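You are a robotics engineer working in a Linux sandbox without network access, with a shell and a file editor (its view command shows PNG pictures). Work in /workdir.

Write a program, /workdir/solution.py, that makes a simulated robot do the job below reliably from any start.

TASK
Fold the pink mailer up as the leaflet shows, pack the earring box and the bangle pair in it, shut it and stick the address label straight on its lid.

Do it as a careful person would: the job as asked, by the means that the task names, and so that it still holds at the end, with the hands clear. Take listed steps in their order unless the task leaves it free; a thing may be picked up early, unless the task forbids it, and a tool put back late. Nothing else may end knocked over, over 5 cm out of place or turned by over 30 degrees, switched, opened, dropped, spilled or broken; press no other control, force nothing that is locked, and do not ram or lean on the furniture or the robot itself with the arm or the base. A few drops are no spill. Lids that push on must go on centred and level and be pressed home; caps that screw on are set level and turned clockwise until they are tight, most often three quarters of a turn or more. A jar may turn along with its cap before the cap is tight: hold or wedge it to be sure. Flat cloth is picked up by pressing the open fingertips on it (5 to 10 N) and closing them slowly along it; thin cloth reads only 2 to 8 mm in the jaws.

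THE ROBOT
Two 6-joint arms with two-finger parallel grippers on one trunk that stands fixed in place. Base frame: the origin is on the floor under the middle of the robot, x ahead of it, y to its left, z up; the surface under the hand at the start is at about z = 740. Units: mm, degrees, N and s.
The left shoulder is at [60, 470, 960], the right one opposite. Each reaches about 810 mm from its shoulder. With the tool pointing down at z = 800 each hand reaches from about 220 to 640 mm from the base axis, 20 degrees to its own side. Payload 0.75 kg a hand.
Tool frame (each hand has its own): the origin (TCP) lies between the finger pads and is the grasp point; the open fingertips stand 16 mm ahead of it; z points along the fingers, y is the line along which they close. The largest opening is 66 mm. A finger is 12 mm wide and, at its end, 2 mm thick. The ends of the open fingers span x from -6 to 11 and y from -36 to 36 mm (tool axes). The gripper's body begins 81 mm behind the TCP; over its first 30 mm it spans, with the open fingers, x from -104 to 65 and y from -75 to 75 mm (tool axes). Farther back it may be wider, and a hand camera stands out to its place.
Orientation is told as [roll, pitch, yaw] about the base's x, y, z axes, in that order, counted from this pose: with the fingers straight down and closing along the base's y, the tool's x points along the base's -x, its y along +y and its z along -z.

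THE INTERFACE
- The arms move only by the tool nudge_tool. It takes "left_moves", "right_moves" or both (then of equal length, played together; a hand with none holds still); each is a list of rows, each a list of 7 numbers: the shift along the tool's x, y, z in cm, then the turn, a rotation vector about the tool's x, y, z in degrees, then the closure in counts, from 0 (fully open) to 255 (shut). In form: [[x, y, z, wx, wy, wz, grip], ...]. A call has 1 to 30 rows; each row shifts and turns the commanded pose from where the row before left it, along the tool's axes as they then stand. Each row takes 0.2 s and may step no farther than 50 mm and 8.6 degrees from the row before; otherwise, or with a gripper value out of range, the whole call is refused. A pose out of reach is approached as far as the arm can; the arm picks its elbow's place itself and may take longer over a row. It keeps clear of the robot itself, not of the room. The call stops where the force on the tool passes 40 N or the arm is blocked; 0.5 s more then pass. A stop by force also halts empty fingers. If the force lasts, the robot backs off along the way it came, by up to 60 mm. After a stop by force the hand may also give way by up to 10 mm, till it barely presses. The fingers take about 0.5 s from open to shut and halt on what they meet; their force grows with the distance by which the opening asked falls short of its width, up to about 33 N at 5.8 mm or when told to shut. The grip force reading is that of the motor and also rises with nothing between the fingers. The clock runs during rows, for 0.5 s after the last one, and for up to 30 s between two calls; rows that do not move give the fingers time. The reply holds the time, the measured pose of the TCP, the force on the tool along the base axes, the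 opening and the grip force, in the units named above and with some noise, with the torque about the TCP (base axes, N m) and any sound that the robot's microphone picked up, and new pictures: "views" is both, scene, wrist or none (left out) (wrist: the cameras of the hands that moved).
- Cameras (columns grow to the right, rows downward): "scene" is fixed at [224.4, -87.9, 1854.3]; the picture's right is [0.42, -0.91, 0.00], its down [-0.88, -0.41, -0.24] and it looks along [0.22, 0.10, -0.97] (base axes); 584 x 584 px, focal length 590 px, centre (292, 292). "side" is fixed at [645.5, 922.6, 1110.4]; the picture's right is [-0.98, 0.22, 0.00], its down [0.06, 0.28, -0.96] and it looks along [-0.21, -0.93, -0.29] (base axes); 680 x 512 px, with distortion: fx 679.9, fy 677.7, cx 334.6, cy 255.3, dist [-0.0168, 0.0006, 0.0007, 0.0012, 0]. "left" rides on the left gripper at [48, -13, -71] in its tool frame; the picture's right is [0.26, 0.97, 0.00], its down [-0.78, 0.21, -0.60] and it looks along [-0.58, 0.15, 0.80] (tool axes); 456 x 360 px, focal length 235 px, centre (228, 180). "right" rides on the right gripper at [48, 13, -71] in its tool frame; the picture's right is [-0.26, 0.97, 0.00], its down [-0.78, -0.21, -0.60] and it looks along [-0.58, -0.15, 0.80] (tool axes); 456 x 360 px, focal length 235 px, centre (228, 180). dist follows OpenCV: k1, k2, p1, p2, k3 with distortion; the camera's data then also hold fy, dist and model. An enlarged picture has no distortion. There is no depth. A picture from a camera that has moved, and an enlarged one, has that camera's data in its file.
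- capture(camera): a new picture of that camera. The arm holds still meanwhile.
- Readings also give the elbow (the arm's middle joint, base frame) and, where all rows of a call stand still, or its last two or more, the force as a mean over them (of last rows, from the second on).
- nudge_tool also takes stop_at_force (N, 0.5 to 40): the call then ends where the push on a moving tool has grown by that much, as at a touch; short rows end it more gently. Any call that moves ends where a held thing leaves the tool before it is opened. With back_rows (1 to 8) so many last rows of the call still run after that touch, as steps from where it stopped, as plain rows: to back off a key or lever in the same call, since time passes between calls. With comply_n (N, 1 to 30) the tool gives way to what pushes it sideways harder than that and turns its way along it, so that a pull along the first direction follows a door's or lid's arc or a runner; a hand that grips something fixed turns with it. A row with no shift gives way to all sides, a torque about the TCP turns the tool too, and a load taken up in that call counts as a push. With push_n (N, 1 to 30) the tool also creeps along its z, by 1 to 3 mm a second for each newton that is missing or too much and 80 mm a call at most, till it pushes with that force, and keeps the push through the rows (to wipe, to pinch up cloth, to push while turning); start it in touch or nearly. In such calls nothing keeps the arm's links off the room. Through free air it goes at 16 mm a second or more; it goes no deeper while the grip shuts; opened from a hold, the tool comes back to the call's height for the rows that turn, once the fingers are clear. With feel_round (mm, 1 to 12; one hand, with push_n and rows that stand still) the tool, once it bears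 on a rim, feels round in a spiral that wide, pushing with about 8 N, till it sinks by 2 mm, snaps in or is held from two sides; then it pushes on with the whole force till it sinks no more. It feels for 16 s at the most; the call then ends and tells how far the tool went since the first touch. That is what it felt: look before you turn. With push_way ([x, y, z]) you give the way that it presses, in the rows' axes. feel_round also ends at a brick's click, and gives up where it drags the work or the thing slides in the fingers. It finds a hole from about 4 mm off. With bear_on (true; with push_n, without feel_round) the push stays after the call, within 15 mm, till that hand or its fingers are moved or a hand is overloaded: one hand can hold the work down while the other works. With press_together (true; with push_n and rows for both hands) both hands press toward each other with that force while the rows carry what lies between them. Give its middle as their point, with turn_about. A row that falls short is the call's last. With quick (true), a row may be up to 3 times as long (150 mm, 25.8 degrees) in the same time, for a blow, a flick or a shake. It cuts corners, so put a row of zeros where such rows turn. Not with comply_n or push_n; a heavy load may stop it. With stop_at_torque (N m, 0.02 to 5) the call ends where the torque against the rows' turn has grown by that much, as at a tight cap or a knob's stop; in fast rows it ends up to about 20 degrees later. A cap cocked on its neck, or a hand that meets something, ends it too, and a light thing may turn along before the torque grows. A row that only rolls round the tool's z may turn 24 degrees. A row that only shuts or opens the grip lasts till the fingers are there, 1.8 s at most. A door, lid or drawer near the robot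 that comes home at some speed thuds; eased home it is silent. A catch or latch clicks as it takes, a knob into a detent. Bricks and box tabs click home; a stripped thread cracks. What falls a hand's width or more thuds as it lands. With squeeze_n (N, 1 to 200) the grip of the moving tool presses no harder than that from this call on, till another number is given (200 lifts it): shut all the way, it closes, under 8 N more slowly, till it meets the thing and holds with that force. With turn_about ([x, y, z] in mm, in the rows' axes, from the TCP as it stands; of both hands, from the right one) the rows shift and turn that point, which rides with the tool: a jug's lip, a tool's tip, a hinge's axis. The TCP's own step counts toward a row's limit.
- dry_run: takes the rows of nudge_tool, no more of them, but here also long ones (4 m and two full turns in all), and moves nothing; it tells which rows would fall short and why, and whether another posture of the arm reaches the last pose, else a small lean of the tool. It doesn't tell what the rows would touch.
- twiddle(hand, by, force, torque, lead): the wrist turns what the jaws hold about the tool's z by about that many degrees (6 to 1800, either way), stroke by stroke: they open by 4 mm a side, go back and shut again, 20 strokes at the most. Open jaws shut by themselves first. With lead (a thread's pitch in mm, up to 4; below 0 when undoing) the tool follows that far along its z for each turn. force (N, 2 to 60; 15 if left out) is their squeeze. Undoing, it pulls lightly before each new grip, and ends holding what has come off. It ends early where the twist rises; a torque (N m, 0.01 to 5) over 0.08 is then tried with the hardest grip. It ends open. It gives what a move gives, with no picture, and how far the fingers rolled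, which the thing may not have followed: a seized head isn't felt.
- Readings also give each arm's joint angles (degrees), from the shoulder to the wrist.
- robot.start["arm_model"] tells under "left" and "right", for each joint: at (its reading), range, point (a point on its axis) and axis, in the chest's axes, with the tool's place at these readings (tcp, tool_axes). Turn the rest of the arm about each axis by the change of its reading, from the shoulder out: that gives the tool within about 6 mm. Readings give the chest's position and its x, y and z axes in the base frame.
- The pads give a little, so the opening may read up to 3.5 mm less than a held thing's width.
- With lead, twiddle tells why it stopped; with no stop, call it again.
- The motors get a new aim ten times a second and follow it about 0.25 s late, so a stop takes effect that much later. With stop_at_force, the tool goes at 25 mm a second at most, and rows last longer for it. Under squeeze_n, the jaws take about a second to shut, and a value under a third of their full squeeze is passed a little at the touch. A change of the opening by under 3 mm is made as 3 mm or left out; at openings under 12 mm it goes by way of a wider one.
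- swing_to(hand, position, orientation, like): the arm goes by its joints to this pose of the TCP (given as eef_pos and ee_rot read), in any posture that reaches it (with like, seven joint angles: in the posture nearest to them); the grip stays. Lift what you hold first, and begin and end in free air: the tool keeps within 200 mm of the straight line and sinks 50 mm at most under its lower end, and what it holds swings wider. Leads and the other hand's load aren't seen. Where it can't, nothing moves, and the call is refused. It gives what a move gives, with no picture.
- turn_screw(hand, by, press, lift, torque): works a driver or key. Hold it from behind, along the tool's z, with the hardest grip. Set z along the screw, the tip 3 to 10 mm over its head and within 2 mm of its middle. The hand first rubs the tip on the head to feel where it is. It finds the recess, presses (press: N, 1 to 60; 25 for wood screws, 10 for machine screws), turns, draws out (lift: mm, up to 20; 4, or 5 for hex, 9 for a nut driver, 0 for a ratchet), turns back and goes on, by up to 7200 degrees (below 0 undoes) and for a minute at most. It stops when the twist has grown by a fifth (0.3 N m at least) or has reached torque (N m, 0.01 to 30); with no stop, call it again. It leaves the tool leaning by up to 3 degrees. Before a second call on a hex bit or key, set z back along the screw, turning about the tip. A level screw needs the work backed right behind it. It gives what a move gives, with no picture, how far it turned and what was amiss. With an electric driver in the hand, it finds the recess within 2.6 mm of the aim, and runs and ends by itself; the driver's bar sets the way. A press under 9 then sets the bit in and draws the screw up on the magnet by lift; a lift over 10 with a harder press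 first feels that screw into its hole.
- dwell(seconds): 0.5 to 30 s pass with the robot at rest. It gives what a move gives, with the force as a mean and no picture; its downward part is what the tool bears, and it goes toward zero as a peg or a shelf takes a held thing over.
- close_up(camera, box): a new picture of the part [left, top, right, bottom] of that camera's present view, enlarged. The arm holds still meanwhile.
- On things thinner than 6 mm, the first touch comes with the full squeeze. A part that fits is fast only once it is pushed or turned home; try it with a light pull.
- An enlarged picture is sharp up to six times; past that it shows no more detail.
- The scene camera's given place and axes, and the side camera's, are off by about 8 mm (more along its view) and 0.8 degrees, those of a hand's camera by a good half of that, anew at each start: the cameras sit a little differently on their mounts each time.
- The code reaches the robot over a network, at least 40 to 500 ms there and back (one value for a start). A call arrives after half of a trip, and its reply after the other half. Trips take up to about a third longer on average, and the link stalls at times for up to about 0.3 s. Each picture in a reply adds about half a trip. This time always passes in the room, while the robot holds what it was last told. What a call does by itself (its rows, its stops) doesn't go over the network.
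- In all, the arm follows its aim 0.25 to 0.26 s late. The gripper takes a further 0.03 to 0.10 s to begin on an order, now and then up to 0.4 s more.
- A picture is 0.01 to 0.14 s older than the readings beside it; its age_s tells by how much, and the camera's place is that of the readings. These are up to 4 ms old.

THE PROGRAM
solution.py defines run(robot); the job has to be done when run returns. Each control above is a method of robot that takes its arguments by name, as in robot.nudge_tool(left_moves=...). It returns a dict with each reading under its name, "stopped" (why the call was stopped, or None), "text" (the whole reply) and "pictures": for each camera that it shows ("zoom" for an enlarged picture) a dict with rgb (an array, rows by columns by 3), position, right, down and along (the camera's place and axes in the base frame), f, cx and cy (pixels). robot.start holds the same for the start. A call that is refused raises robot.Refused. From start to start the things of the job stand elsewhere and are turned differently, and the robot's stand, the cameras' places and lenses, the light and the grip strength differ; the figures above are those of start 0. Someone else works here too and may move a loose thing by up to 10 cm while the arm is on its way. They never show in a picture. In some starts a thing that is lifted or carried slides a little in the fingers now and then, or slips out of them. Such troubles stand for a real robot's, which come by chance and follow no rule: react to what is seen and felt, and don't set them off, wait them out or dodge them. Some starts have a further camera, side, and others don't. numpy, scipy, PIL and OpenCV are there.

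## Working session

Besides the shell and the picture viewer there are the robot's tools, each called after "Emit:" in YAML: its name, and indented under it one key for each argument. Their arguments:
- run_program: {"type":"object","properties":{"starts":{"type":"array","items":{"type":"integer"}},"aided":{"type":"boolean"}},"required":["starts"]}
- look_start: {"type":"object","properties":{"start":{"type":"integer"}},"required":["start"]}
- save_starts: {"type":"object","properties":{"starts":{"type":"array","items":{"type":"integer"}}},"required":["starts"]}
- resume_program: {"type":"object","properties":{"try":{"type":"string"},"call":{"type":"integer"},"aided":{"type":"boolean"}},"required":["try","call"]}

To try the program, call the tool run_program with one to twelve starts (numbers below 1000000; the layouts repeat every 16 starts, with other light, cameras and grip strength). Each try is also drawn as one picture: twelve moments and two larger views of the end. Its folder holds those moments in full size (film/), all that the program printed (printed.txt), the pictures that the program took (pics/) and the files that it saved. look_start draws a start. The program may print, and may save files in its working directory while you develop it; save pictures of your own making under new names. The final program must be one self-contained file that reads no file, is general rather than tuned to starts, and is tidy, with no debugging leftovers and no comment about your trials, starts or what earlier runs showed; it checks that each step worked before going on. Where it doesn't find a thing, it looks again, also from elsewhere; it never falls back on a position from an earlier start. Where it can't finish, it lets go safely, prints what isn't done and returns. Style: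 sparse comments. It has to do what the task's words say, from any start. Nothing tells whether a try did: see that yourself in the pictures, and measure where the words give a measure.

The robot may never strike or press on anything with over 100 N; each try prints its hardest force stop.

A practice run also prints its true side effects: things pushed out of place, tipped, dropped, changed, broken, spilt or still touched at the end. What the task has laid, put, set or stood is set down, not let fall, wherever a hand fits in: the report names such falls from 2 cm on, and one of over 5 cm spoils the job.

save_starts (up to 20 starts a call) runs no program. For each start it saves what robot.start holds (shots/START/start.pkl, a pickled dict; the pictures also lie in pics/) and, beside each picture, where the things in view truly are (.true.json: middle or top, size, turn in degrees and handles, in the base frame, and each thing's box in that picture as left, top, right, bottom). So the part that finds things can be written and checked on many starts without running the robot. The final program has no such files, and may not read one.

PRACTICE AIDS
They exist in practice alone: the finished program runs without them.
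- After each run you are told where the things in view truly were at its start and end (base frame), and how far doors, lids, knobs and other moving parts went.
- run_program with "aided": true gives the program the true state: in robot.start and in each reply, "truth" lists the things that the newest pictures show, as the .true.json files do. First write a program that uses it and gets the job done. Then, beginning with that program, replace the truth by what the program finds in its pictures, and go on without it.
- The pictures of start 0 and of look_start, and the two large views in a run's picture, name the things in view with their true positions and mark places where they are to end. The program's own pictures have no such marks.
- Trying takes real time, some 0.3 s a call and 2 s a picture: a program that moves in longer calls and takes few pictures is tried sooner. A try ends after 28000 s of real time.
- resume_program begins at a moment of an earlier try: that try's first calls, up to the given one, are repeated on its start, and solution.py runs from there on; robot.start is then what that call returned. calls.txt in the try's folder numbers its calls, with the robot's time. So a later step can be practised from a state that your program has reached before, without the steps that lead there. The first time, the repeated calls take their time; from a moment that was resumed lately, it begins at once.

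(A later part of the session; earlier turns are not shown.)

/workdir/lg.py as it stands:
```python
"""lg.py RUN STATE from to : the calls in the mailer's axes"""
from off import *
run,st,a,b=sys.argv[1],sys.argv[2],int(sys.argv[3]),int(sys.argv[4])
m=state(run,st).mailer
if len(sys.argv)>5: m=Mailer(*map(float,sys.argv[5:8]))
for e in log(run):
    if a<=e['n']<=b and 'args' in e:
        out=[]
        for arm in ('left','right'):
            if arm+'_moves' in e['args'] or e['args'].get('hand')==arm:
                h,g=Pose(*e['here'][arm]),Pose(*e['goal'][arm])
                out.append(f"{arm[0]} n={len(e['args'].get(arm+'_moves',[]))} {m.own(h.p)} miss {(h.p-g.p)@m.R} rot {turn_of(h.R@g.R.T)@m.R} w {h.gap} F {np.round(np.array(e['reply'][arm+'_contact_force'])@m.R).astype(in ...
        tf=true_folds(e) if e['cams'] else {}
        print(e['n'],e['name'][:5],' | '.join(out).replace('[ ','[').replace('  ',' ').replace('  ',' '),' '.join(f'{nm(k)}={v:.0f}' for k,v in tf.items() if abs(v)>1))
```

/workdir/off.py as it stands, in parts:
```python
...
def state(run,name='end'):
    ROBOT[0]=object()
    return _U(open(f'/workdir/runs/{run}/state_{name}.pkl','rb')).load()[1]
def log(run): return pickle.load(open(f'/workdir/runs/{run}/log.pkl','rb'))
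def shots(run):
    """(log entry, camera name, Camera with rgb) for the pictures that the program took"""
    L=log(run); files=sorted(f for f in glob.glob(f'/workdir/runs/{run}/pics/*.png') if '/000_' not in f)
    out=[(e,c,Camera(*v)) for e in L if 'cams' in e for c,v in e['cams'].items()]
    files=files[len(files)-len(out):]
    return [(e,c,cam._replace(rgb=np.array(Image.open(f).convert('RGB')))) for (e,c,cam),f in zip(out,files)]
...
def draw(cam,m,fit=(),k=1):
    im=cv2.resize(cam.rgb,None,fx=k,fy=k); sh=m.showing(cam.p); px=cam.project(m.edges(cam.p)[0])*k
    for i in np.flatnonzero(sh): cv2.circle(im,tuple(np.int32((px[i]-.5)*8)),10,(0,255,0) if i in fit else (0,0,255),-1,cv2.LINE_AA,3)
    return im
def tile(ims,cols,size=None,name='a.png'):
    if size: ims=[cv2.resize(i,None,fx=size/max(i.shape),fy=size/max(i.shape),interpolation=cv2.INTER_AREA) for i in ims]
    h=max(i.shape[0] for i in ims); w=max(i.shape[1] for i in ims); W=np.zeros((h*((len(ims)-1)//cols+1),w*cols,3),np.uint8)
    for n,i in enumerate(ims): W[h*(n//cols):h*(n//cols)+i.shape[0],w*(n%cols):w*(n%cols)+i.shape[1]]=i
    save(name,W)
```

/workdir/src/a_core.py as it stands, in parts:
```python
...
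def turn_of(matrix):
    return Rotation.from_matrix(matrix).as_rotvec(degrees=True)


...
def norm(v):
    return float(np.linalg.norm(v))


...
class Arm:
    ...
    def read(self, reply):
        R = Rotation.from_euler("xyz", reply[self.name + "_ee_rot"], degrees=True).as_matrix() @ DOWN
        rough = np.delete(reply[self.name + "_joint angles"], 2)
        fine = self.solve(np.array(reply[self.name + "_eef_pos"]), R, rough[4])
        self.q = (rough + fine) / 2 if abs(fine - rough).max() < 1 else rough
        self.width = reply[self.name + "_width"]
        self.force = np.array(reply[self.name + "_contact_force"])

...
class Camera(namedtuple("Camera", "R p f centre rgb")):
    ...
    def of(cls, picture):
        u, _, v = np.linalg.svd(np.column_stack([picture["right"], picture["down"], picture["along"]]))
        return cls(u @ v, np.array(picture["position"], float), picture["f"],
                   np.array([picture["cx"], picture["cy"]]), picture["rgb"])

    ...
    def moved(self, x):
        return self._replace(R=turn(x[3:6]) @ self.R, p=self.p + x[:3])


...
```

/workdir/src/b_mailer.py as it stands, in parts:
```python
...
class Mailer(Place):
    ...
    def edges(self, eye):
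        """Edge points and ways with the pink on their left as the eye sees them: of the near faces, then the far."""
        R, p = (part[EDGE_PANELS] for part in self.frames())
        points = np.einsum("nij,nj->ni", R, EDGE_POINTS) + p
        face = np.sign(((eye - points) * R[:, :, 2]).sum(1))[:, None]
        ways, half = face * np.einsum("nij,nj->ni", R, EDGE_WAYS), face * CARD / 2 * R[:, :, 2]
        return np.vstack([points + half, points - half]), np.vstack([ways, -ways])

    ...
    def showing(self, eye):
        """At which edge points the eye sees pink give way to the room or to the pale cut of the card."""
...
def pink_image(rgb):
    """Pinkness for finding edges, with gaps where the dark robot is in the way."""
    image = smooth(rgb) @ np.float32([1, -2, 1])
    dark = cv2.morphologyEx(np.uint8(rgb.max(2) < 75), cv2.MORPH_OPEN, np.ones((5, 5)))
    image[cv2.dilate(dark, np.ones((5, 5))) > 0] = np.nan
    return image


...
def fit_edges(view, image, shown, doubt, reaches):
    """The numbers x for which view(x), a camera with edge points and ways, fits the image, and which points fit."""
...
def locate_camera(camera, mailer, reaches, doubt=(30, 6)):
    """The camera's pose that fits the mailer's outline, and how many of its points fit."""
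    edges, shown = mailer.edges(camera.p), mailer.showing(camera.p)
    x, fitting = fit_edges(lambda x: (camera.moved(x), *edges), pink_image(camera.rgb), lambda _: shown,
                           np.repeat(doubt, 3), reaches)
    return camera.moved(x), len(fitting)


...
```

View /workdir/a.png

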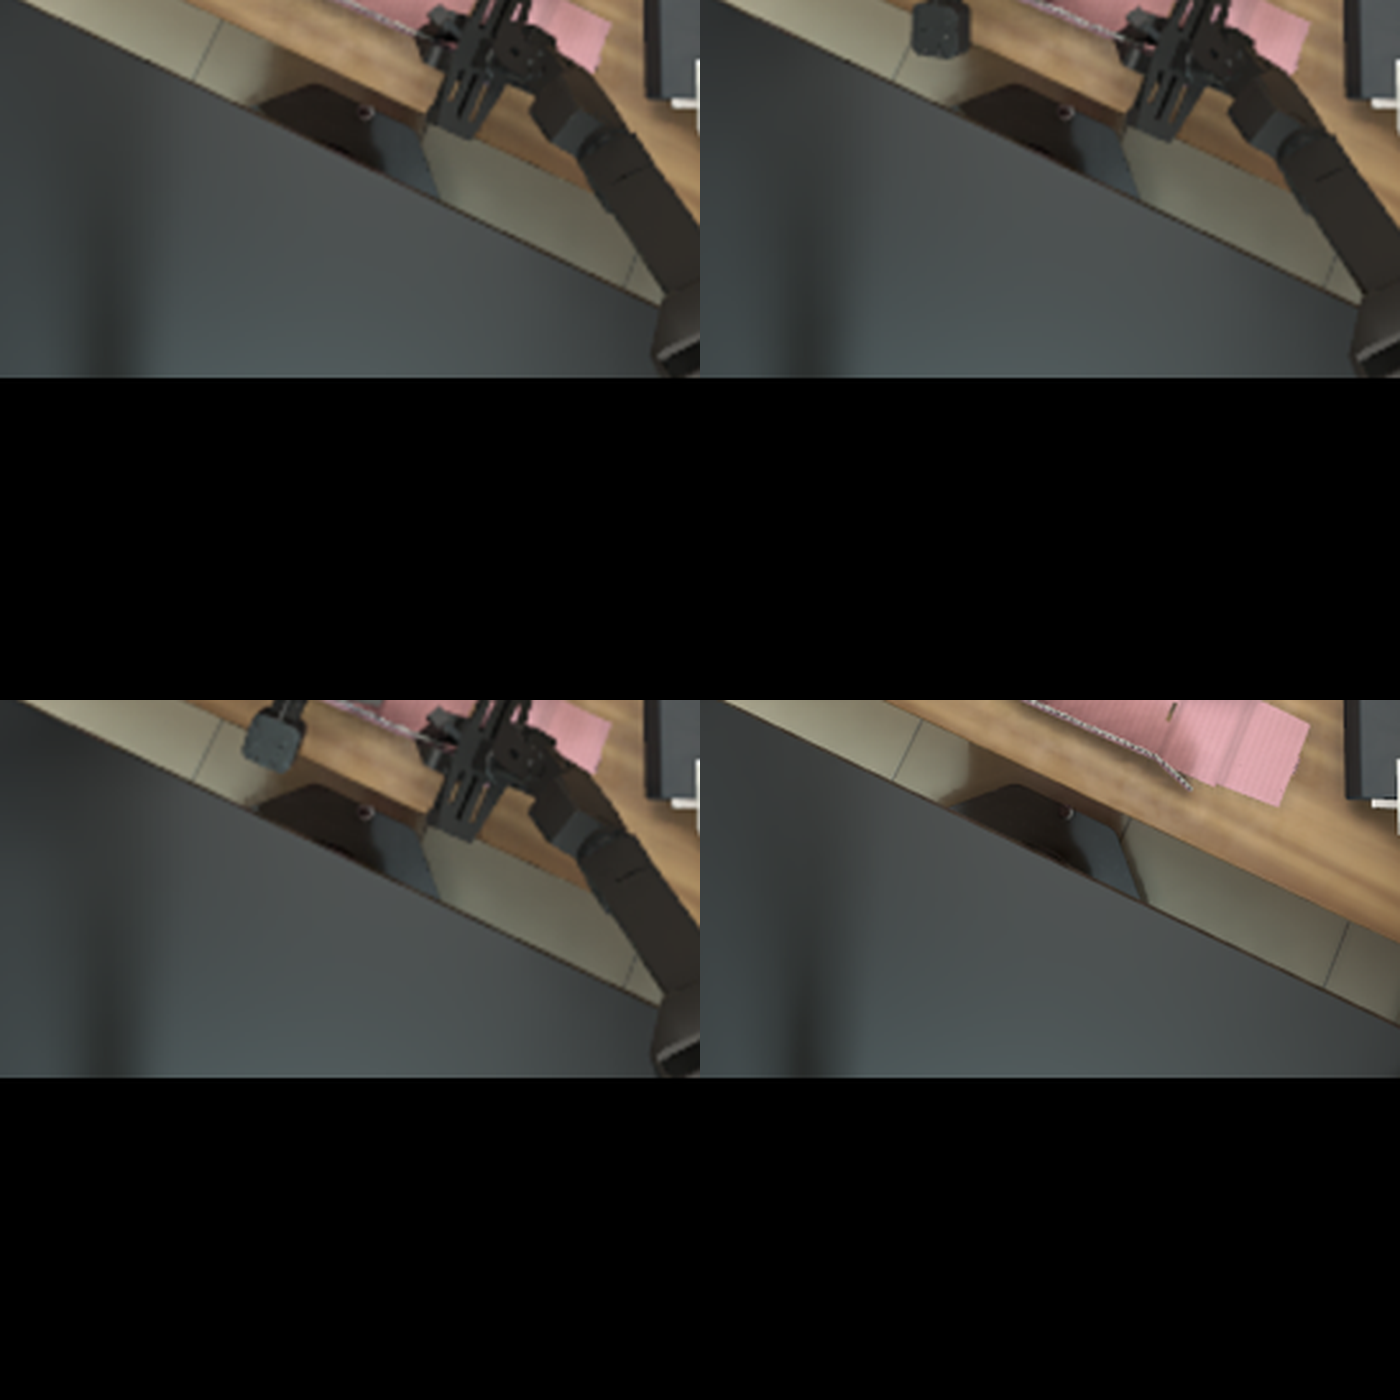

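```bash
cd /workdir && grep -E "^(230|179|171) look" runs/047_start0/notes.txt; python3 - <<'EOF'
from off import *
for e in log('047_start0'):
    if e['n'] in (230,236): print([(t['name'],t.get('now'),t.get('centre')) for t in e['reply']['truth']])
EOF
grep -l "squeezed" runs/*/notes.txt; for r in $(grep -l "squeezed" runs/03[3-9]*/notes.txt runs/04[0-5]*/notes.txt); do echo $r; grep -A1 -E "ironed|low |squeezed|eased|click" $r | cut -c1-170 | grep -v "^--" | head -24; done
```

```text
171 look 357 -20 -88.2 s=0.63 B=85 Lbe=9 Lfe=92 T: B=86 F=92 Lfe=90 Rbe=-10 Rfe=-18 Rw=-1 | [0.2 1. 2. ] 0 0
179 look 357 -20 -88.4 s=0.55 B=73 Lbe=94 Lfe=76 T: B=74 F=92 Lbe=94 Lfe=72 Rbe=-10 Rfe=-18 Rw=-1 | [-1. 0.6 2. ] 0 0
230 look 360 -24 -90.3 s=0.14 T: Lw=1 Lt=35 Rbe=-10 Rfe=-18 Rw=-1 | [-5.7 -1.2 1. ] 1 0
[('pink mailer', None, [359.0, -18.0, 741.0]), ('earring box', None, [540.0, 393.0, 760.0]), ('pink mailer inside', None, None), ('bangle pair', None, [540.0, 288.0, 761.0]), ('address label', None, [378.0, -346.0, 815.0]), ('label feeder', None, [422.0, -328.0, 777.0]), ('pink mailer right lid wing', -1.2, [420.0, -112.0, 854.0]), ('pink mailer right inner wall', 0.1, [362.0, -202.0, 742.0]), ('order board', None, [540.0, 338.0, 745.0]), ('pink mailer right wall top', -0.2, [362.0, -168.0, 742.0]), ('pink mailer right back ear', -9.8, [418.0, -119.0, 771.0]), ('pink mailer right outer wall', 0.6, [361.0, -133.0, 742.0]), ('pink mailer left wall top', 35.4, [357.0, 105.0, 794.0]), ('pink mailer right front ear', -18.4, [301.0, -120.0, 771.0]), ('pink mailer tuck flap', -0.0, [423.0, -17.0, 932.0]), ('pink mailer left lid wing', 1.3, [416.0, 78.0, 854.0])]
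[('pink mailer', None, [359.0, -18.0, 741.0]), ('earring box', None, [540.0, 393.0, 760.0]), ('pink mailer inside', None, None), ('bangle pair', None, [540.0, 288.0, 761.0]), ('address label', None, [378.0, -346.0, 815.0]), ('label feeder', None, [422.0, -328.0, 777.0]), ('pink mailer right lid wing', -1.2, [420.0, -112.0, 854.0]), ('pink mailer right inner wall', 0.1, [362.0, -202.0, 742.0]), ('order board', None, [540.0, 338.0, 745.0]), ('pink mailer right wall top', -0.2, [362.0, -168.0, 742.0]), ('pink mailer right back ear', -9.8, [418.0, -119.0, 771.0]), ('pink mailer right outer wall', 0.6, [361.0, -133.0, 742.0]), ('pink mailer left wall top', 35.4, [357.0, 105.0, 794.0]), ('pink mailer right front ear', -18.4, [301.0, -120.0, 771.0]), ('pink mailer tuck flap', -0.0, [423.0, -17.0, 932.0]), ('pink mailer left lid wing', 1.3, [416.0, 78.0, 854.0])]
runs/028_start3/notes.txt
runs/029_start3/notes.txt
runs/030_start3/notes.txt
runs/031_start3/notes.txt
runs/032_start4/notes.txt
runs/033_start4/notes.txt
runs/034_start4/notes.txt
runs/035_start4/notes.txt
runs/037_start4/notes.txt
runs/039_start4/notes.txt
runs/047_start0/notes.txt
runs/047_start3/notes.txt
runs/033_start4/notes.txt
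174 low L [-72.9 -16.1 17. ] miss [-2.4 2.9 4. ] w 29.1 F [-5 -3 4] | R [32.6 -50.2 41.4] miss [-6.3 5.3 11.3] w 2.1 F [1 0 14] 
175  truth: B=84 F=90 Lbe=90 Lfe=90 Li=132 Lw=1 Lo=90 Lt=23 Rbe=-13 Rfe=-17 | [-8.6 -4.7 1. ] 3 0
176 squeezed L [-82. -15. 16.] miss [-2. 4. 3.] w 8.6 F [1 2 0] 
177  truth: B=84 F=90 Lbe=90 Lfe=90 Li=123 Lw=1 Lo=90 Lt=56 Rbe=-13 Rfe=-17 | [-7.7 -3.7 1. ] 3 0
237 low L [-33.2 -51.8 43.3] miss [5.8 10.4 14.6] w 2.3 F [-2 -2 18] | R [64.1 -19. 44.4] miss [-6.4 0. 31.4] w 34.1 F [17 -12 31] 
238  truth: F=89 Lbe=83 Lfe=85 Li=72 Lo=40 Lt=26 Rbe=92 Rfe=106 Ri=111 Ro=91 Rt=22 | [-7.7 -0.6 1. ] 2 0
239 squeezed R [65.9 -18.7 45. ] miss [-14.1 0.3 32. ] w 32.8 F [2 -3 22] 
240  truth: F=89 Lbe=83 Lfe=85 Li=72 Lo=40 Lt=26 Rbe=89 Rfe=97 Ri=113 Ro=89 Rt=22 | [-8.7 -0.6 1. ] 2 0
runs/034_start4/notes.txt
176 low L [-72.7 -17.4 22.2] miss [-2.2 1.6 2.2] w 29.4 F [-4 -3 4] 
177  truth: B=84 F=90 Lbe=90 Lfe=90 Li=128 Lw=1 Lo=90 Lt=25 Rbe=-13 Rfe=-17 | [-8.6 -4.7 1. ] 3 0
178 squeezed 10 L [-79.9 -18.9 21.7] miss [0.1 0.1 1.7] w 15.3 F [3 1 -2] 
179  truth: B=84 F=90 Lbe=90 Lfe=90 Li=127 Lw=1 Lo=90 Lt=43 Rbe=-13 Rfe=-17 | [-8.6 -4.7 2. ] 4 0
190 squeezed 18 L [-83.3 -15.9 18. ] miss [-3.3 3.1 -2. ] w 8.3 F [5 2 0] 
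191  truth: B=84 F=90 Lbe=90 Lfe=90 Li=121 Lw=1 Lo=90 Lt=59 Rbe=-13 Rfe=-17 | [-8.6 -4.7 2. ] 3 0
runs/035_start4/notes.txt
183 low L [-72. -16.5 12.9] miss [-2.5 2.5 0.9] w 31.2 F [-5 -3 2] 
184  truth: B=87 F=90 Lbe=90 Lfe=90 Li=134 Lw=-1 Lo=90 Lt=22 Rbe=-13 Rfe=-17 | [-8.6 -4.7 1. ] 3 0
185 squeezed L [-82.5 -16.3 12.1] miss [-2.5 2.7 0.1] w 8.3 F [5 3 -2] 
186  truth: B=87 F=90 Lbe=90 Lfe=90 Li=122 Lw=-1 Lo=90 Lt=58 Rbe=-13 Rfe=-17 | [-7.6 -4.7 2. ] 3 0
runs/037_start4/notes.txt
185 low L [-71.1 -16.3 16.2] miss [-1.6 2.7 4.2] w 32.8 F [-4 -2 5] 
186  truth: B=84 F=90 Lbe=91 Lfe=90 Li=61 Lw=1 Lo=90 Lt=92 Rbe=-13 Rfe=-17 | [-8.6 -4.7 1. ] 3 0
187 squeezed L [-82.1 -14.9 16.5] miss [-2.1 4.1 4.5] w 8.6 F [2 2 2] | R [33.1 -49.7 41.3] miss [-5.8 5.8 11.2] w 2.1 F [1 0 15] 
188  truth: B=84 F=90 Lbe=90 Lfe=90 Li=110 Lw=1 Lo=90 Lt=70 Rbe=-13 Rfe=-17 | [-7.7 -3.7 1. ] 3 0
189  SOUND ['heard: click']
189 down L [-82.1 -14.6 15.6] miss [9.9 13. 29.7] w 8.3 F [-3 -2 25] ['heard: click']
190  truth: B=88 F=90 Lbe=90 Lfe=90 Li=100 Lw=1 Lo=90 Lt=80 Rbe=-13 Rfe=-17 | [-7.7 -3.7 1. ] 3 0
runs/039_start4/notes.txt
275 ironed R [74.1 -23.3 44.9] miss [-1.5 3.2 5.6] w 34.8 F [2 -1 4] 
276  truth: F=90 Lbe=90 Lfe=90 Li=99 Lo=90 Lt=80 Rbe=96 Rfe=96 Ri=37 Ro=90 Rt=98 | [-6.3 -3.9 1. ] 2 0
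278 low L [-33.4 -53.9 47. ] miss [7.6 5.5 14.3] w 2.6 F [1 0 15] | R [68.6 -17.5 16.2] miss [-0.9 1.5 5.2] w 31.2 F [5 -1 5] 
279  truth: B=90 F=90 Li=99 Lo=90 Lt=80 Rbe=90 Rfe=90 Ri=59 Ro=89 Rt=98 | [-6.4 -2.9 1. ] 2 0
280 squeezed R [79.3 -17.2 16.6] miss [-0.7 1.8 3.6] w 8.3 F [-5 2 0] 
281  truth: B=90 F=90 Li=99 Lo=90 Lt=80 Rbe=90 Rfe=90 Ri=109 Ro=90 Rt=71 | [-6.4 -2.9 2. ] 2 0
283 eased R [79.5 -17.5 16.8] miss [1. 1.5 3.8] w 13.8 F [2 -1 1] 
284  truth: B=90 F=90 Li=99 Lo=90 Lt=80 Rbe=90 Rfe=90 Ri=102 Ro=90 Rt=77 | [-6.4 -2.9 2. ] 2 0
285 squeezed R [79.5 -17.8 16.9] miss [-0.5 1.2 3.9] w 8.3 F [-3 1 -1] 
286  truth: B=90 F=90 Li=99 Lo=90 Lt=80 Rbe=90 Rfe=90 Ri=102 Ro=90 Rt=78 | [-6.4 -2.9 2. ] 2 0
288 eased R [79.2 -17.5 17.4] miss [0.7 1.5 4.4] w 13.8 F [2 -1 0] 
289  truth: B=90 F=90 Li=99 Lo=90 Lt=80 Rbe=90 Rfe=90 Ri=99 Ro=90 Rt=80 | [-6.4 -2.9 2. ] 2 0
290  SOUND ['heard: click']
290 squeezed R [79.3 -17.5 17.5] miss [-0.7 1.5 4.5] w 8.3 F [-4 1 0] ['heard: click']
291  truth: B=90 F=90 Li=99 Lo=90 Lt=80 Rbe=90 Rfe=90 Ri=100 Ro=90 Rt=81 | [-6.4 -2.9 2. ] 2 0
292 eased R [80.2 -18. 15.9] miss [1.7 1. 2.9] w 13.8 F [3 -2 0] 
293  truth: B=90 F=90 Li=99 Lo=90 Lt=80 Rbe=90 Rfe=90 Ri=99 Ro=90 Rt=81 | [-6.4 -2.9 2. ] 2 0
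```

```bash
cd /workdir && cat > t16.py <<'EOF'
from off import *
S={e['n']:(e,c,cam) for e,c,cam in shots('047_start0') if c in('zoom','scene')}
print(list(S))
ims=[]
for n,st in ((50,'s1'),(146+1,'s3'),(230,'end')):
    n=min(k for k in S if k>=n-1); e,c,cam=S[n]; m=state('047_start0',st).mailer
    image=pink_image(cam.rgb); eye=cam.p
    x,fit=fit_edges(lambda x:(cam,*m.moved(x).edges(eye)),image,lambda x:m.moved(x).showing(eye),np.array([5,5,3.]),[6,4,2.5,2])
    print(n,x,len(fit),m.showing(eye).sum(),cam.f/norm(eye-m.p))
    ims+= [draw(cam,m.moved(x),set(fit)),np.dstack([np.uint8(np.clip(np.nan_to_num(image)*2+100,0,255))]*3)]
tile(ims[::2]+ims[1::2],3,584)
EOF
python3 t16.py
```

```text
[3, 42, 44, 46, 48, 49, 50, 51, 60, 67, 74, 102, 103, 106, 107, 115, 116, 143, 144, 147, 148, 155, 171, 179, 229, 230, 235, 236]
49 [-0. -0.  0.] 155 421 1.0736460456850605
147 [-2.  -3.3  0.5] 89 415 1.033488368170268
229 [-0.1 -3.8 -1.3] 66 402 1.0311676040488928
```

View /workdir/a.png

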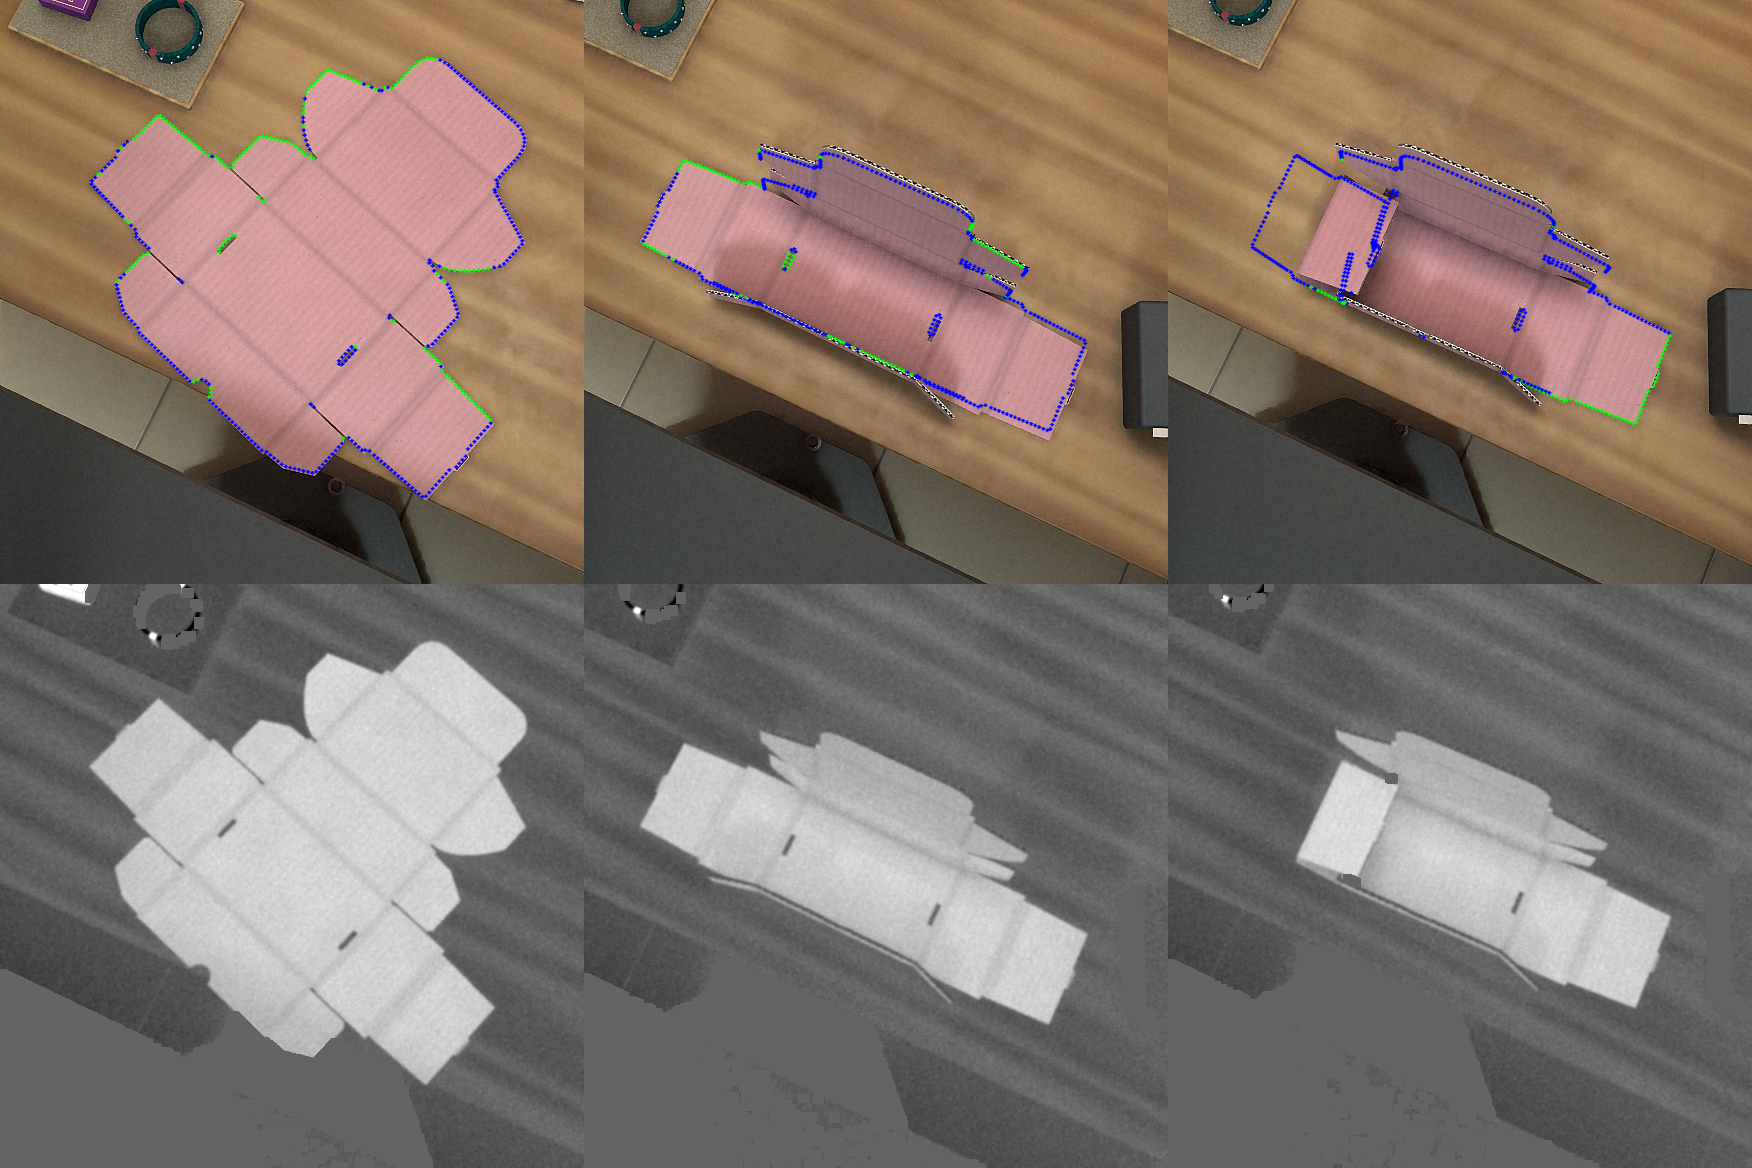

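```bash
cd /workdir && cat > t17.py <<'EOF'
from off import *
np.set_printoptions(precision=2)
for run in sys.argv[1:]:
    S=[(e,c,cam) for e,c,cam in shots(run) if c in('zoom','scene')]
    job=state(run,'s1'); m=job.mailer
    st=json.load(open(glob.glob(f'runs/{run}/pics/000_scene.json')[0])); given=Camera.of(dict(st,rgb=None)) if 'right' in st else None
    print(run,'moved by',job.rig.scene.p-given.p,(job.rig.scene.p-given.p)@given.R)
    n1=int(open(f'runs/{run}/states.txt').read().split()[3])
    e,c,cam=[s for s in S if s[0]['n']<=n1 and s[1]=='zoom'][-1]
    for d in ((8,.8),(30,2),(60,4)):
        c2,k=locate_camera(cam,m,(8,5,3,2),d); print(e['n'],d,k,m.showing(cam.p).sum(),(c2.p-cam.p)@cam.R,turn_of(c2.R@cam.R.T)@cam.R, 'given',(c2.p-given.p)@given.R,turn_of(c2.R@given.R.T)@cam.R)
EOF
python3 t17.py 047_start0 047_start3; cat runs/047_start0/pics/000_scene.json
```

```text
047_start0 moved by [ 16.  16. -16.] [ -7.83 -16.8   20.6 ]
49 (8, 0.8) 384 421 [ 3.19 15.97 10.22] [ 0.83 -0.21  0.01] given [-4.87 -0.66 30.62] [ 0.09 -0.32  0.73]
49 (30, 2) 382 421 [ 3.56 16.52 10.27] [ 0.85 -0.23  0.01] given [-4.5  -0.1  30.66] [ 0.12 -0.34  0.73]
49 (60, 4) 382 421 [ 3.66 16.75 10.28] [ 0.87 -0.23  0.01] given [-4.41  0.12 30.67] [ 0.13 -0.35  0.73]
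047_start3 moved by [-16.    -0.38  -4.97] [ 5.44 15.85  0.36]
46 (8, 0.8) 385 444 [2.27 3.13 0.2 ] [ 0.13 -0.09  0.02] given [ 7.71 18.97  0.55] [-0.02 -0.09 -0.07]
46 (30, 2) 386 444 [2.79 3.38 0.23] [ 0.14 -0.11  0.02] given [ 8.23 19.23  0.57] [-0.01 -0.11 -0.07]
46 (60, 4) 386 444 [2.83 3.41 0.23] [ 0.14 -0.12  0.02] given [ 8.27 19.25  0.57] [-0.01 -0.11 -0.07]
{"position": [224.4, -87.9, 1854.3], "right": [0.4186, -0.9082, 0.0], "down": [-0.882, -0.4065, -0.2384], "along": [0.2165, 0.0998, -0.9712], "f": 589.6, "cx": 292.0, "cy": 292.0, "age_s": 0.088}
```

```bash
cd /workdir && for r in 047_start0 047_start3; do python3 lg.py $r s2 50 104 | grep -v "^[0-9]* \(close\|swing\|capt\|dwell\)" | cut -c1-200 | awk 'NR<8 || NR>17'; echo; done
```

```text
52 nudge r n=6 [379.2 -42.3 194.5] miss [0.1 -0.6 1.1] rot [0.2 -0. 0.1] w 66.0 F [0 0 0] 
53 nudge r n=22 [328.6 23.2 173.4] miss [0. -1.7 -2.9] rot [-0.3 -0.2 0.3] w 0.0 F [0 1 2] 
54 nudge l n=14 [-146.8 100.1 69.3] miss [0.4 -1. -0.7] rot [-0.1 0.1 -0.2] w 0.0 F [0 -2 1] | r n=14 [-2.4 56.3 70. ] miss [0.3 -4.5 -0. ] rot [-0.1 -0.1 0.1] w 0.0 F [4 -2 0] 
55 nudge l n=6 [-146.8 100.3 7.6] miss [0.4 -0.8 -0.4] rot [-0.1 0.1 0.1] w 0.0 F [-1 -2 2] | r n=6 [-3.6 57. 10.1] miss [-0.9 -3.8 2.1] rot [0.1 0.3 0.2] w 0.0 F [0 1 1] 
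56 nudge l n=5 [-146.6 100.4 4. ] miss [2.8 2.5 6.4] rot [0.4 -0.6 0.2] w 0.0 F [-5 -3 12] | r n=5 [-1.4 55.8 3.9] miss [-2.2 -2.9 7.7] rot [0.2 0.4 0.3] w 0.0 F [5 -3 10] 
57 nudge l n=16 [-62.8 37.6 3.9] miss [-0.4 11.3 6.7] rot [0.8 -0.8 1. ] w 0.0 F [-5 -1 7] | r n=16 [87.3 41. 4.5] miss [-5.7 0.5 6.3] rot [0.5 1. 0.1] w 0.0 F [-4 2 3] 
58 nudge l n=5 [-61.8 39.9 53.2] miss [1. 2.2 -0.8] rot [0.4 0.1 -0.3] w 0.0 F [1 0 -1] | r n=5 [89.1 39.8 52.4] miss [1.8 -1.2 -2.1] rot [-0.2 -0.3 0.2] w 0.0 F [0 0 -3] 
71 nudge l n=4 [-70.9 64.3 4.2] miss [0.7 10.1 7.2] rot [0.9 -0.8 0.8] w 0.0 F [1 4 2] | r n=4 [78. 61.4 4.4] miss [-6.1 -3.1 6.6] rot [0.4 0.9 0.6] w 0.0 F [-3 0 6] 
72 nudge l n=5 [-70.7 64.9 52.6] miss [0.2 0.5 -1.6] rot [0.1 0.2 -0.2] w 0.0 F [1 -1 -2] | r n=5 [79.1 61.6 53.3] miss [1.1 0.2 -1.1] rot [0.1 0.1 -0.1] w 0.0 F [0 0 -1] 
73 nudge l n=13 [-301.7 92.4 232.7] miss [1.2 0.6 -1.6] rot [-0.2 -0. 0.1] w 0.0 F [1 3 0] | r n=13 [406.6 77.2 178. ] miss [-2.2 -0.9 -2.7] rot [-0.1 -0.1 0. ] w 0.0 F [0 2 0] 
75 nudge r n=8 [187.8 -0.2 89.7] miss [2.4 -1.9 -3.3] rot [-0. -0.2 0.2] w 0.0 F [1 -2 0] 
76 nudge r n=7 [187.2 0.9 9.4] miss [1.8 -0.8 0.4] rot [0.1 -0.2 -0.2] w 0.0 F [0 1 1] 
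77 nudge r n=7 [187.6 0.7 3.8] miss [-6.1 5.6 10.7] rot [1.2 1.4 -0. ] w 0.0 F [2 1 22] 
78 nudge l n=9 [-95. 78.5 58.7] miss [2.1 0.6 0.2] rot [-0. -0.1 -0.2] w 66.0 F [-3 -2 0] 
79 nudge l n=4 [-96.3 77.3 14.9] miss [0.8 -0.7 0.3] rot [0.1 -0.1 0. ] w 66.0 F [1 0 1] 
80 nudge l n=2 [-97.8 78.6 13.4] miss [-0.6 0.6 -1.1] rot [-0.2 0.3 -0.2] w 66.0 F [-2 -2 0] 
81 nudge l n=2 [-96.7 78.1 14.5] miss [0.4 0.2 -0.1] rot [-0.2 -0.2 0.2] w 66.0 F [2 2 -2] 
82 nudge l n=30 [-81.5 80.9 40.9] miss [-15. 11.2 -2.5] rot [0.2 0.7 1.3] w 66.0 F [-9 -2 5] 
83 nudge l n=5 [-103.7 78.2 42.9] miss [0.4 0.3 -0.8] rot [-0. 0. 0.2] w 66.0 F [2 2 -1] 
84 nudge l n=9 [-137.3 83.2 63.4] miss [-0.9 -0. -2.1] rot [-0.2 0.3 0.6] w 30.0 F [2 1 0] 
85 nudge l n=8 [-261.6 79.6 269.5] miss [0.3 1.3 -0.2] rot [-0.1 -0.3 0.3] w 30.0 F [0 2 0] 
87 nudge l n=8 [-134.5 81.4 65.8] miss [1.8 -1.8 0.4] rot [-0.2 -0.3 -0.1] w 30.0 F [-1 -1 0] 
88 nudge l n=7 [-115.7 82.7 14.2] miss [0.7 -0.6 -0.2] rot [-0.3 0. 0.1] w 30.0 F [-2 -2 2] 
89 nudge l n=2 [-116. 83.9 13.8] miss [0.3 0.6 -0.6] rot [0.2 -0.2 -0.1] w 30.0 F [-1 -2 2] 
90 nudge l n=2 [-117.6 83.2 13.9] miss [-1.3 -0.1 -0.5] rot [-0.1 0.2 -0. ] w 30.0 F [1 2 -3] 
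91 nudge l n=2 [-116.3 82.3 14.7] miss [0.1 -1. 0.2] rot [-0.1 -0.1 0.3] w 30.0 F [1 3 -2] 
92 nudge l n=12 [-88.7 84.5 11.9] miss [-1.1 1. -0.4] rot [-0.2 -0.1 0.3] w 7.5 F [3 -3 0] 
93 nudge l n=3 [-85.2 83.3 11.8] miss [1.7 -0.2 0.3] rot [0.5 -0.1 -0.3] w 2.1 F [0 -2 0] 
94 nudge l n=13 [-87.7 66.9 35.5] miss [2.3 1.5 4.8] rot [-0.9 -0.7 0.9] w 2.1 F [2 1 3] 
95 nudge l n=16 [-89. 42.7 35. ] miss [0.8 2.5 3.7] rot [-0.1 -0.6 0.6] w 1.8 F [1 2 -1] 
96 nudge l n=14 [-88.3 27.8 25.1] miss [0.8 11. 13.8] rot [-0.2 -1.9 2.2] w 5.1 F [-3 -3 10] 
98 nudge l n=14 [-88.6 49.1 36.1] miss [2.3 -0.2 2.7] rot [0.5 -0.4 -0.3] w 1.8 F [0 -3 2] 
99 nudge l n=2 [-91.1 51.7 34.9] miss [-0.2 2.3 1.5] rot [-0.1 -0.4 0.2] w 17.7 F [0 -2 2] 
100 nudge l n=6 [-169.1 48.7 78.5] miss [-0.4 -0.2 -0. ] rot [-0.1 -0.2 0. ] w 17.7 F [0 2 -2] 
101 nudge l n=8 [-224. 66.9 331.5] miss [0.5 -0.7 -1.6] rot [-0.1 -0.2 -0.1] w 17.7 F [1 2 0] 
104 nudge r n=7 [195.8 -4. 99.8] miss [1.3 -1.4 -3.2] rot [-0. -0.2 0.2] w 0.0 F [1 0 -1] 

50 nudge l n=14 [-125. 87.1 69.4] miss [0.7 -0.4 -0.6] rot [-0. 0.1 -0.2] w 0.0 F [-1 -3 1] | r n=14 [25. 79.7 69.6] miss [0.7 -3.3 -0.4] rot [-0.3 0.1 -0.3] w 0.0 F [3 -3 0] 
51 nudge l n=6 [-124.1 86.6 7.1] miss [1.6 -0.9 -0.9] rot [-0.2 -0.1 -0.1] w 0.0 F [-1 -2 2] | r n=6 [24.2 81. 8.5] miss [-0.1 -1.9 0.5] rot [-0.1 -0.1 0. ] w 0.0 F [-1 -1 1] 
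52 nudge l n=5 [-124.2 88.3 3.2] miss [4. 3.8 5.7] rot [0.8 -0.6 -0. ] w 0.0 F [0 0 6] | r n=5 [24.6 80.2 3. ] miss [-2.9 -0.2 6.5] rot [0.3 0.5 0.2] w 0.0 F [2 -2 9] 
53 nudge l n=12 [-70.4 33.7 3.3] miss [1.1 6.1 6.1] rot [0.7 -0.7 0.7] w 0.0 F [-1 1 2] | r n=12 [81.9 32.4 3.2] miss [-2.6 2.9 5. ] rot [0.5 0.8 0.1] w 0.0 F [-3 3 1] 
54 nudge l n=4 [-71.1 34.2 51.2] miss [-0.8 0.5 -2.2] rot [-0.2 0.4 0. ] w 0.0 F [0 -1 -1] | r n=4 [83.3 31.9 52.3] miss [1.4 -0.5 -1. ] rot [-0.3 -0.4 0.2] w 0.0 F [1 0 -2] 
55 nudge l n=12 [-300.9 113.9 238. ] miss [-0.3 0.7 -1.9] rot [-0.3 0.1 -0.1] w 0.0 F [1 2 0] | r n=12 [395.4 61.8 178.8] miss [-0. -1.2 -1.1] rot [-0.1 -0.2 0. ] w 0.0 F [-2 3 0] 
57 nudge l n=12 [-80.6 71.2 69.3] miss [1.3 -0.7 -0.7] rot [-0. -0.1 -0. ] w 0.0 F [-1 -3 0] | r n=12 [70.3 64.7 69.6] miss [2.2 -3.6 -0.4] rot [-0.1 -0.3 0.1] w 0.0 F [2 -2 0] 
69 nudge l n=12 [-299.6 104.4 235. ] miss [-0.5 1.3 0.8] rot [0.1 0.1 -0.1] w 0.0 F [1 2 0] | r n=12 [395.1 52.3 177.4] miss [-0.8 -0.7 -0.3] rot [-0.3 0.1 -0.1] w 0.0 F [0 2 0] 
71 nudge r n=8 [181.2 -0.4 93. ] miss [0.2 -1.5 0. ] rot [-0.2 -0.1 0.1] w 0.0 F [2 -2 1] 
72 nudge r n=7 [180.1 -1.1 9.7] miss [-0.8 -2.2 0.7] rot [-0.2 0.3 0.1] w 0.0 F [0 0 1] 
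73 nudge r n=7 [181.3 -1.1 2.6] miss [-7.5 5.1 9.8] rot [1.3 1.5 0.3] w 0.0 F [-2 1 17] 
74 nudge l n=9 [-101.3 75.9 59.3] miss [0.1 -1.9 0.7] rot [0. -0.2 -0.4] w 65.9 F [-2 -3 1] 
75 nudge l n=4 [-100.1 76.6 13.8] miss [1.3 -1.3 -0.7] rot [-0.1 -0.2 -0.3] w 65.9 F [2 0 2] 
76 nudge l n=2 [-103.6 79.5 13.7] miss [-2.1 1.6 -0.8] rot [0.1 0.3 0.2] w 65.9 F [0 1 -2] 
77 nudge l n=2 [-100.7 77.1 14.3] miss [0.7 -0.8 -0.3] rot [-0.2 0. 0.5] w 65.9 F [0 2 -2] 
78 nudge l n=2 [-101.2 77.9 15.1] miss [0.3 0.1 0.6] rot [0. -0.1 -0.1] w 65.9 F [3 3 -1] 
79 nudge l n=30 [-71.1 70.4 45.4] miss [0.5 0.4 1.8] rot [0.5 -0.3 -0.3] w 65.9 F [-1 -1 0] 
80 nudge l n=5 [-108. 78.6 44.5] miss [0.4 0.8 0.8] rot [0.1 0. -0.2] w 65.9 F [2 3 -2] 
81 nudge l n=10 [-140.7 84.2 66.7] miss [-0.1 1. 1.3] rot [0.3 0.2 0.1] w 30.0 F [0 0 -1] 
82 nudge l n=8 [-255. 94.5 277.7] miss [1.1 -0.1 2.7] rot [0.3 -0.3 -0.2] w 30.0 F [1 2 0] 
84 nudge l n=8 [-140.7 83.1 64.4] miss [-0. -0.1 -1.1] rot [-0.2 -0.2 0.2] w 30.0 F [-1 -2 1] 
85 nudge l n=7 [-121.1 82.6 14.3] miss [-0.4 -0.7 -0.1] rot [-0.1 0. -0. ] w 30.0 F [-1 -2 2] 
86 nudge l n=2 [-120.3 83.8 14.6] miss [0.3 0.5 0.2] rot [0.1 -0. -0.1] w 30.0 F [-3 -2 1] 
87 nudge l n=12 [-92.8 85. 11. ] miss [-1. 1.6 -1.3] rot [0.1 -0.2 -0. ] w 8.4 F [-2 -2 2] 
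88 nudge l n=3 [-90.3 84.9 12.5] miss [0.8 1.5 1. ] rot [0.1 -0.3 -0.1] w 1.9 F [-4 -4 4] 
89 nudge l n=13 [-93.9 69.7 33.2] miss [0.4 4.4 2.5] rot [-0.9 -0.6 1.2] w 2.1 F [0 0 2] 
90 nudge l n=16 [-96.2 46.9 33.8] miss [-2. 6.8 2.5] rot [-0.5 -0.7 1.1] w 1.9 F [0 4 -1] 
91 nudge l n=14 [-94.2 33. 25.5] miss [-0.4 16.2 14.2] rot [0. -2.1 2.6] w 5.2 F [-8 -2 11] 
93 nudge l n=14 [-95.8 49.9 33.7] miss [-0.6 0.6 0.3] rot [-0. -0.2 -0.1] w 1.9 F [-4 -3 2] 
94 nudge l n=2 [-95.1 52. 32.8] miss [0.2 2.6 -0.5] rot [-0.3 -0.4 0.4] w 17.6 F [0 -1 0] 
95 nudge l n=6 [-173.8 50.8 78. ] miss [-0.8 1.8 -0.6] rot [-0. -0.2 0.2] w 17.6 F [2 2 -2] 
96 nudge l n=8 [-219.8 81.9 343.4] miss [0. -0.2 0.5] rot [-0.3 -0.3 0. ] w 17.6 F [0 3 0] 
98 nudge r n=7 [190.9 -6.2 102.1] miss [1.1 -2.7 -0.7] rot [0. -0.5 -0. ] w 0.0 F [1 0 -1] 
99 nudge r n=8 [402.6 49. 176.6] miss [0.3 -1.4 0. ] rot [-0.3 -0.2 0.1] w 0.0 F [-1 3 0] 
102 nudge l n=9 [-157.6 1.1 72. ] miss [1.1 1.2 2. ] rot [0.1 0.1 -0.1] w 0.0 F [-1 -2 1] | r n=9 [162.4 -2.1 69.1] miss [1. -1. -0.9] rot [-0.3 -0.1 -0.1] w 0.0 F [2 -2 1] 
103 nudge l n=6 [-157.4 0.6 7.6] miss [1.3 0.8 -0.4] rot [0. 0.1 -0.3] w 0.0 F [-1 -1 2] | r n=6 [161.9 -2.3 8.6] miss [0.6 -1.2 0.6] rot [-0.1 0.1 0.1] w 0.0 F [0 1 1] 
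104 nudge l n=4 [-157.5 1.5 3.2] miss [3.7 3.8 4.1] rot [0.8 -0.5 -0.1] w 0.0 F [-2 0 7] | r n=4 [163.8 -4.2 3. ] miss [0.1 -0.9 3.2] rot [-0. 0.3 0.2] w 0.0 F [2 0 10] 
```

```bash
cd /workdir && cat geo.py | head -60
```

```text
from off import *
from off import _hexa

from scipy.ndimage import distance_transform_edt as edt
import itertools
_S=pickle.load(open('/workdir/shots/3/start.pkl','rb'))
class _R: start=_S
def nominal(x=360,y=0,yaw=-90):
    j=Job(Rig(_R())); j.mailer=Mailer(x,y,yaw); return j
FIELD={}
for k,(_,_,_,o) in PANELS.items():
    c=np.zeros((700,800),np.uint8); cv2.fillPoly(c,[np.int32(np.round((o+[400,270])*16))],1,shift=4); FIELD[k]=edt(1-c)-edt(c)
F3=np.vstack([_hexa((-1.5, 8.5, 0, 2.4, 16), (-28, 22, 4.5, 27, -43), 3), _hexa((-28, 22, 4.5, 27, -43), (-20, 20, 5, 27, -81),4)])
def _fine(s):
    return dict(rail=_hexa((-38, 38, -75, 75, -81), (-38, 38, -75, 75, -112),5), body=_hexa((-35, 35, -40, 40, -112), (-30, 30, -30, 30, -225), 8),
      d405=np.vstack([_hexa((-108, -66, -22, 22, -81), (-116, -70, -22, 22, -130),5), _hexa((-66, -30, -15, 15, -105), (-66, -30, -15, 15, -150),5)]),
      cam=_hexa((42, 65, -13 * s - 12, -13 * s + 12, -64), (42, 65, -13 * s - 12, -13 * s + 12, -92),4))
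B3={s:_fine(s) for s in (1,-1)}
def parts(arm,pose):
    f=F3+[0,pose.gap/2,0]; f=np.vstack([f,f*[1,-1,1]])
    P=dict(B3[arm.side],tip=f[f[:,2]>0],fing=f[f[:,2]<=0])
    return {k:(v-TIP)@pose.R.T+pose.p for k,v in P.items()}
def gaps(job,arm,pose,folds={},skip=()):
    m=job.mailer; M=Mailer(m.x,m.y,m.yaw,folds); fr=dict(zip(PANELS,zip(*M.frames()))); out={}
    for part,v in parts(arm,pose).items():
        if part!='tip': out[part,'table']=v[:,2].min()-TABLE
        out[part,'plate']=np.maximum(v[:,0]-178,v[:,2]-834).min()
        for k in PANELS:
            R,p=fr[k]; u=(v-p)@R
            j=np.clip(np.round(u[:,0]+400).astype(int),0,799); i=np.clip(np.round(u[:,1]+270).astype(int),0,699)
            d2=FIELD[k][i,j]; dz=abs(u[:,2]-1.45)-1.45
            d=np.hypot(np.maximum(d2,0),np.maximum(dz,0)).min()
            near=(d2<0)&(dz<1.2)
            if near.any() and (u[d2<0,2].min()<0) and (u[d2<0,2].max()>2.9): d=d2[near].min()
            out[part,nm(k)]=d
    return {k:v for k,v in out.items() if k not in skip and k[0] not in skip and k[1] not in skip}
def rep(job,arm,pose,folds={},lim=10,skip=(),tag='',near=None):
    try:
        q=arm.solve(pose.p-pose.R@TIP,pose.R,arm.q_goal if near is None else near); arm.q_goal=q
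    except Trouble: q=np.full(6,999)
    g=gaps(job,arm,pose,folds,skip)
    print(tag,np.round(q).astype(int),' '.join(f'{a}:{b}={v:.0f}' for (a,b),v in sorted(g.items(),key=lambda t:t[1]) if v<lim))
```

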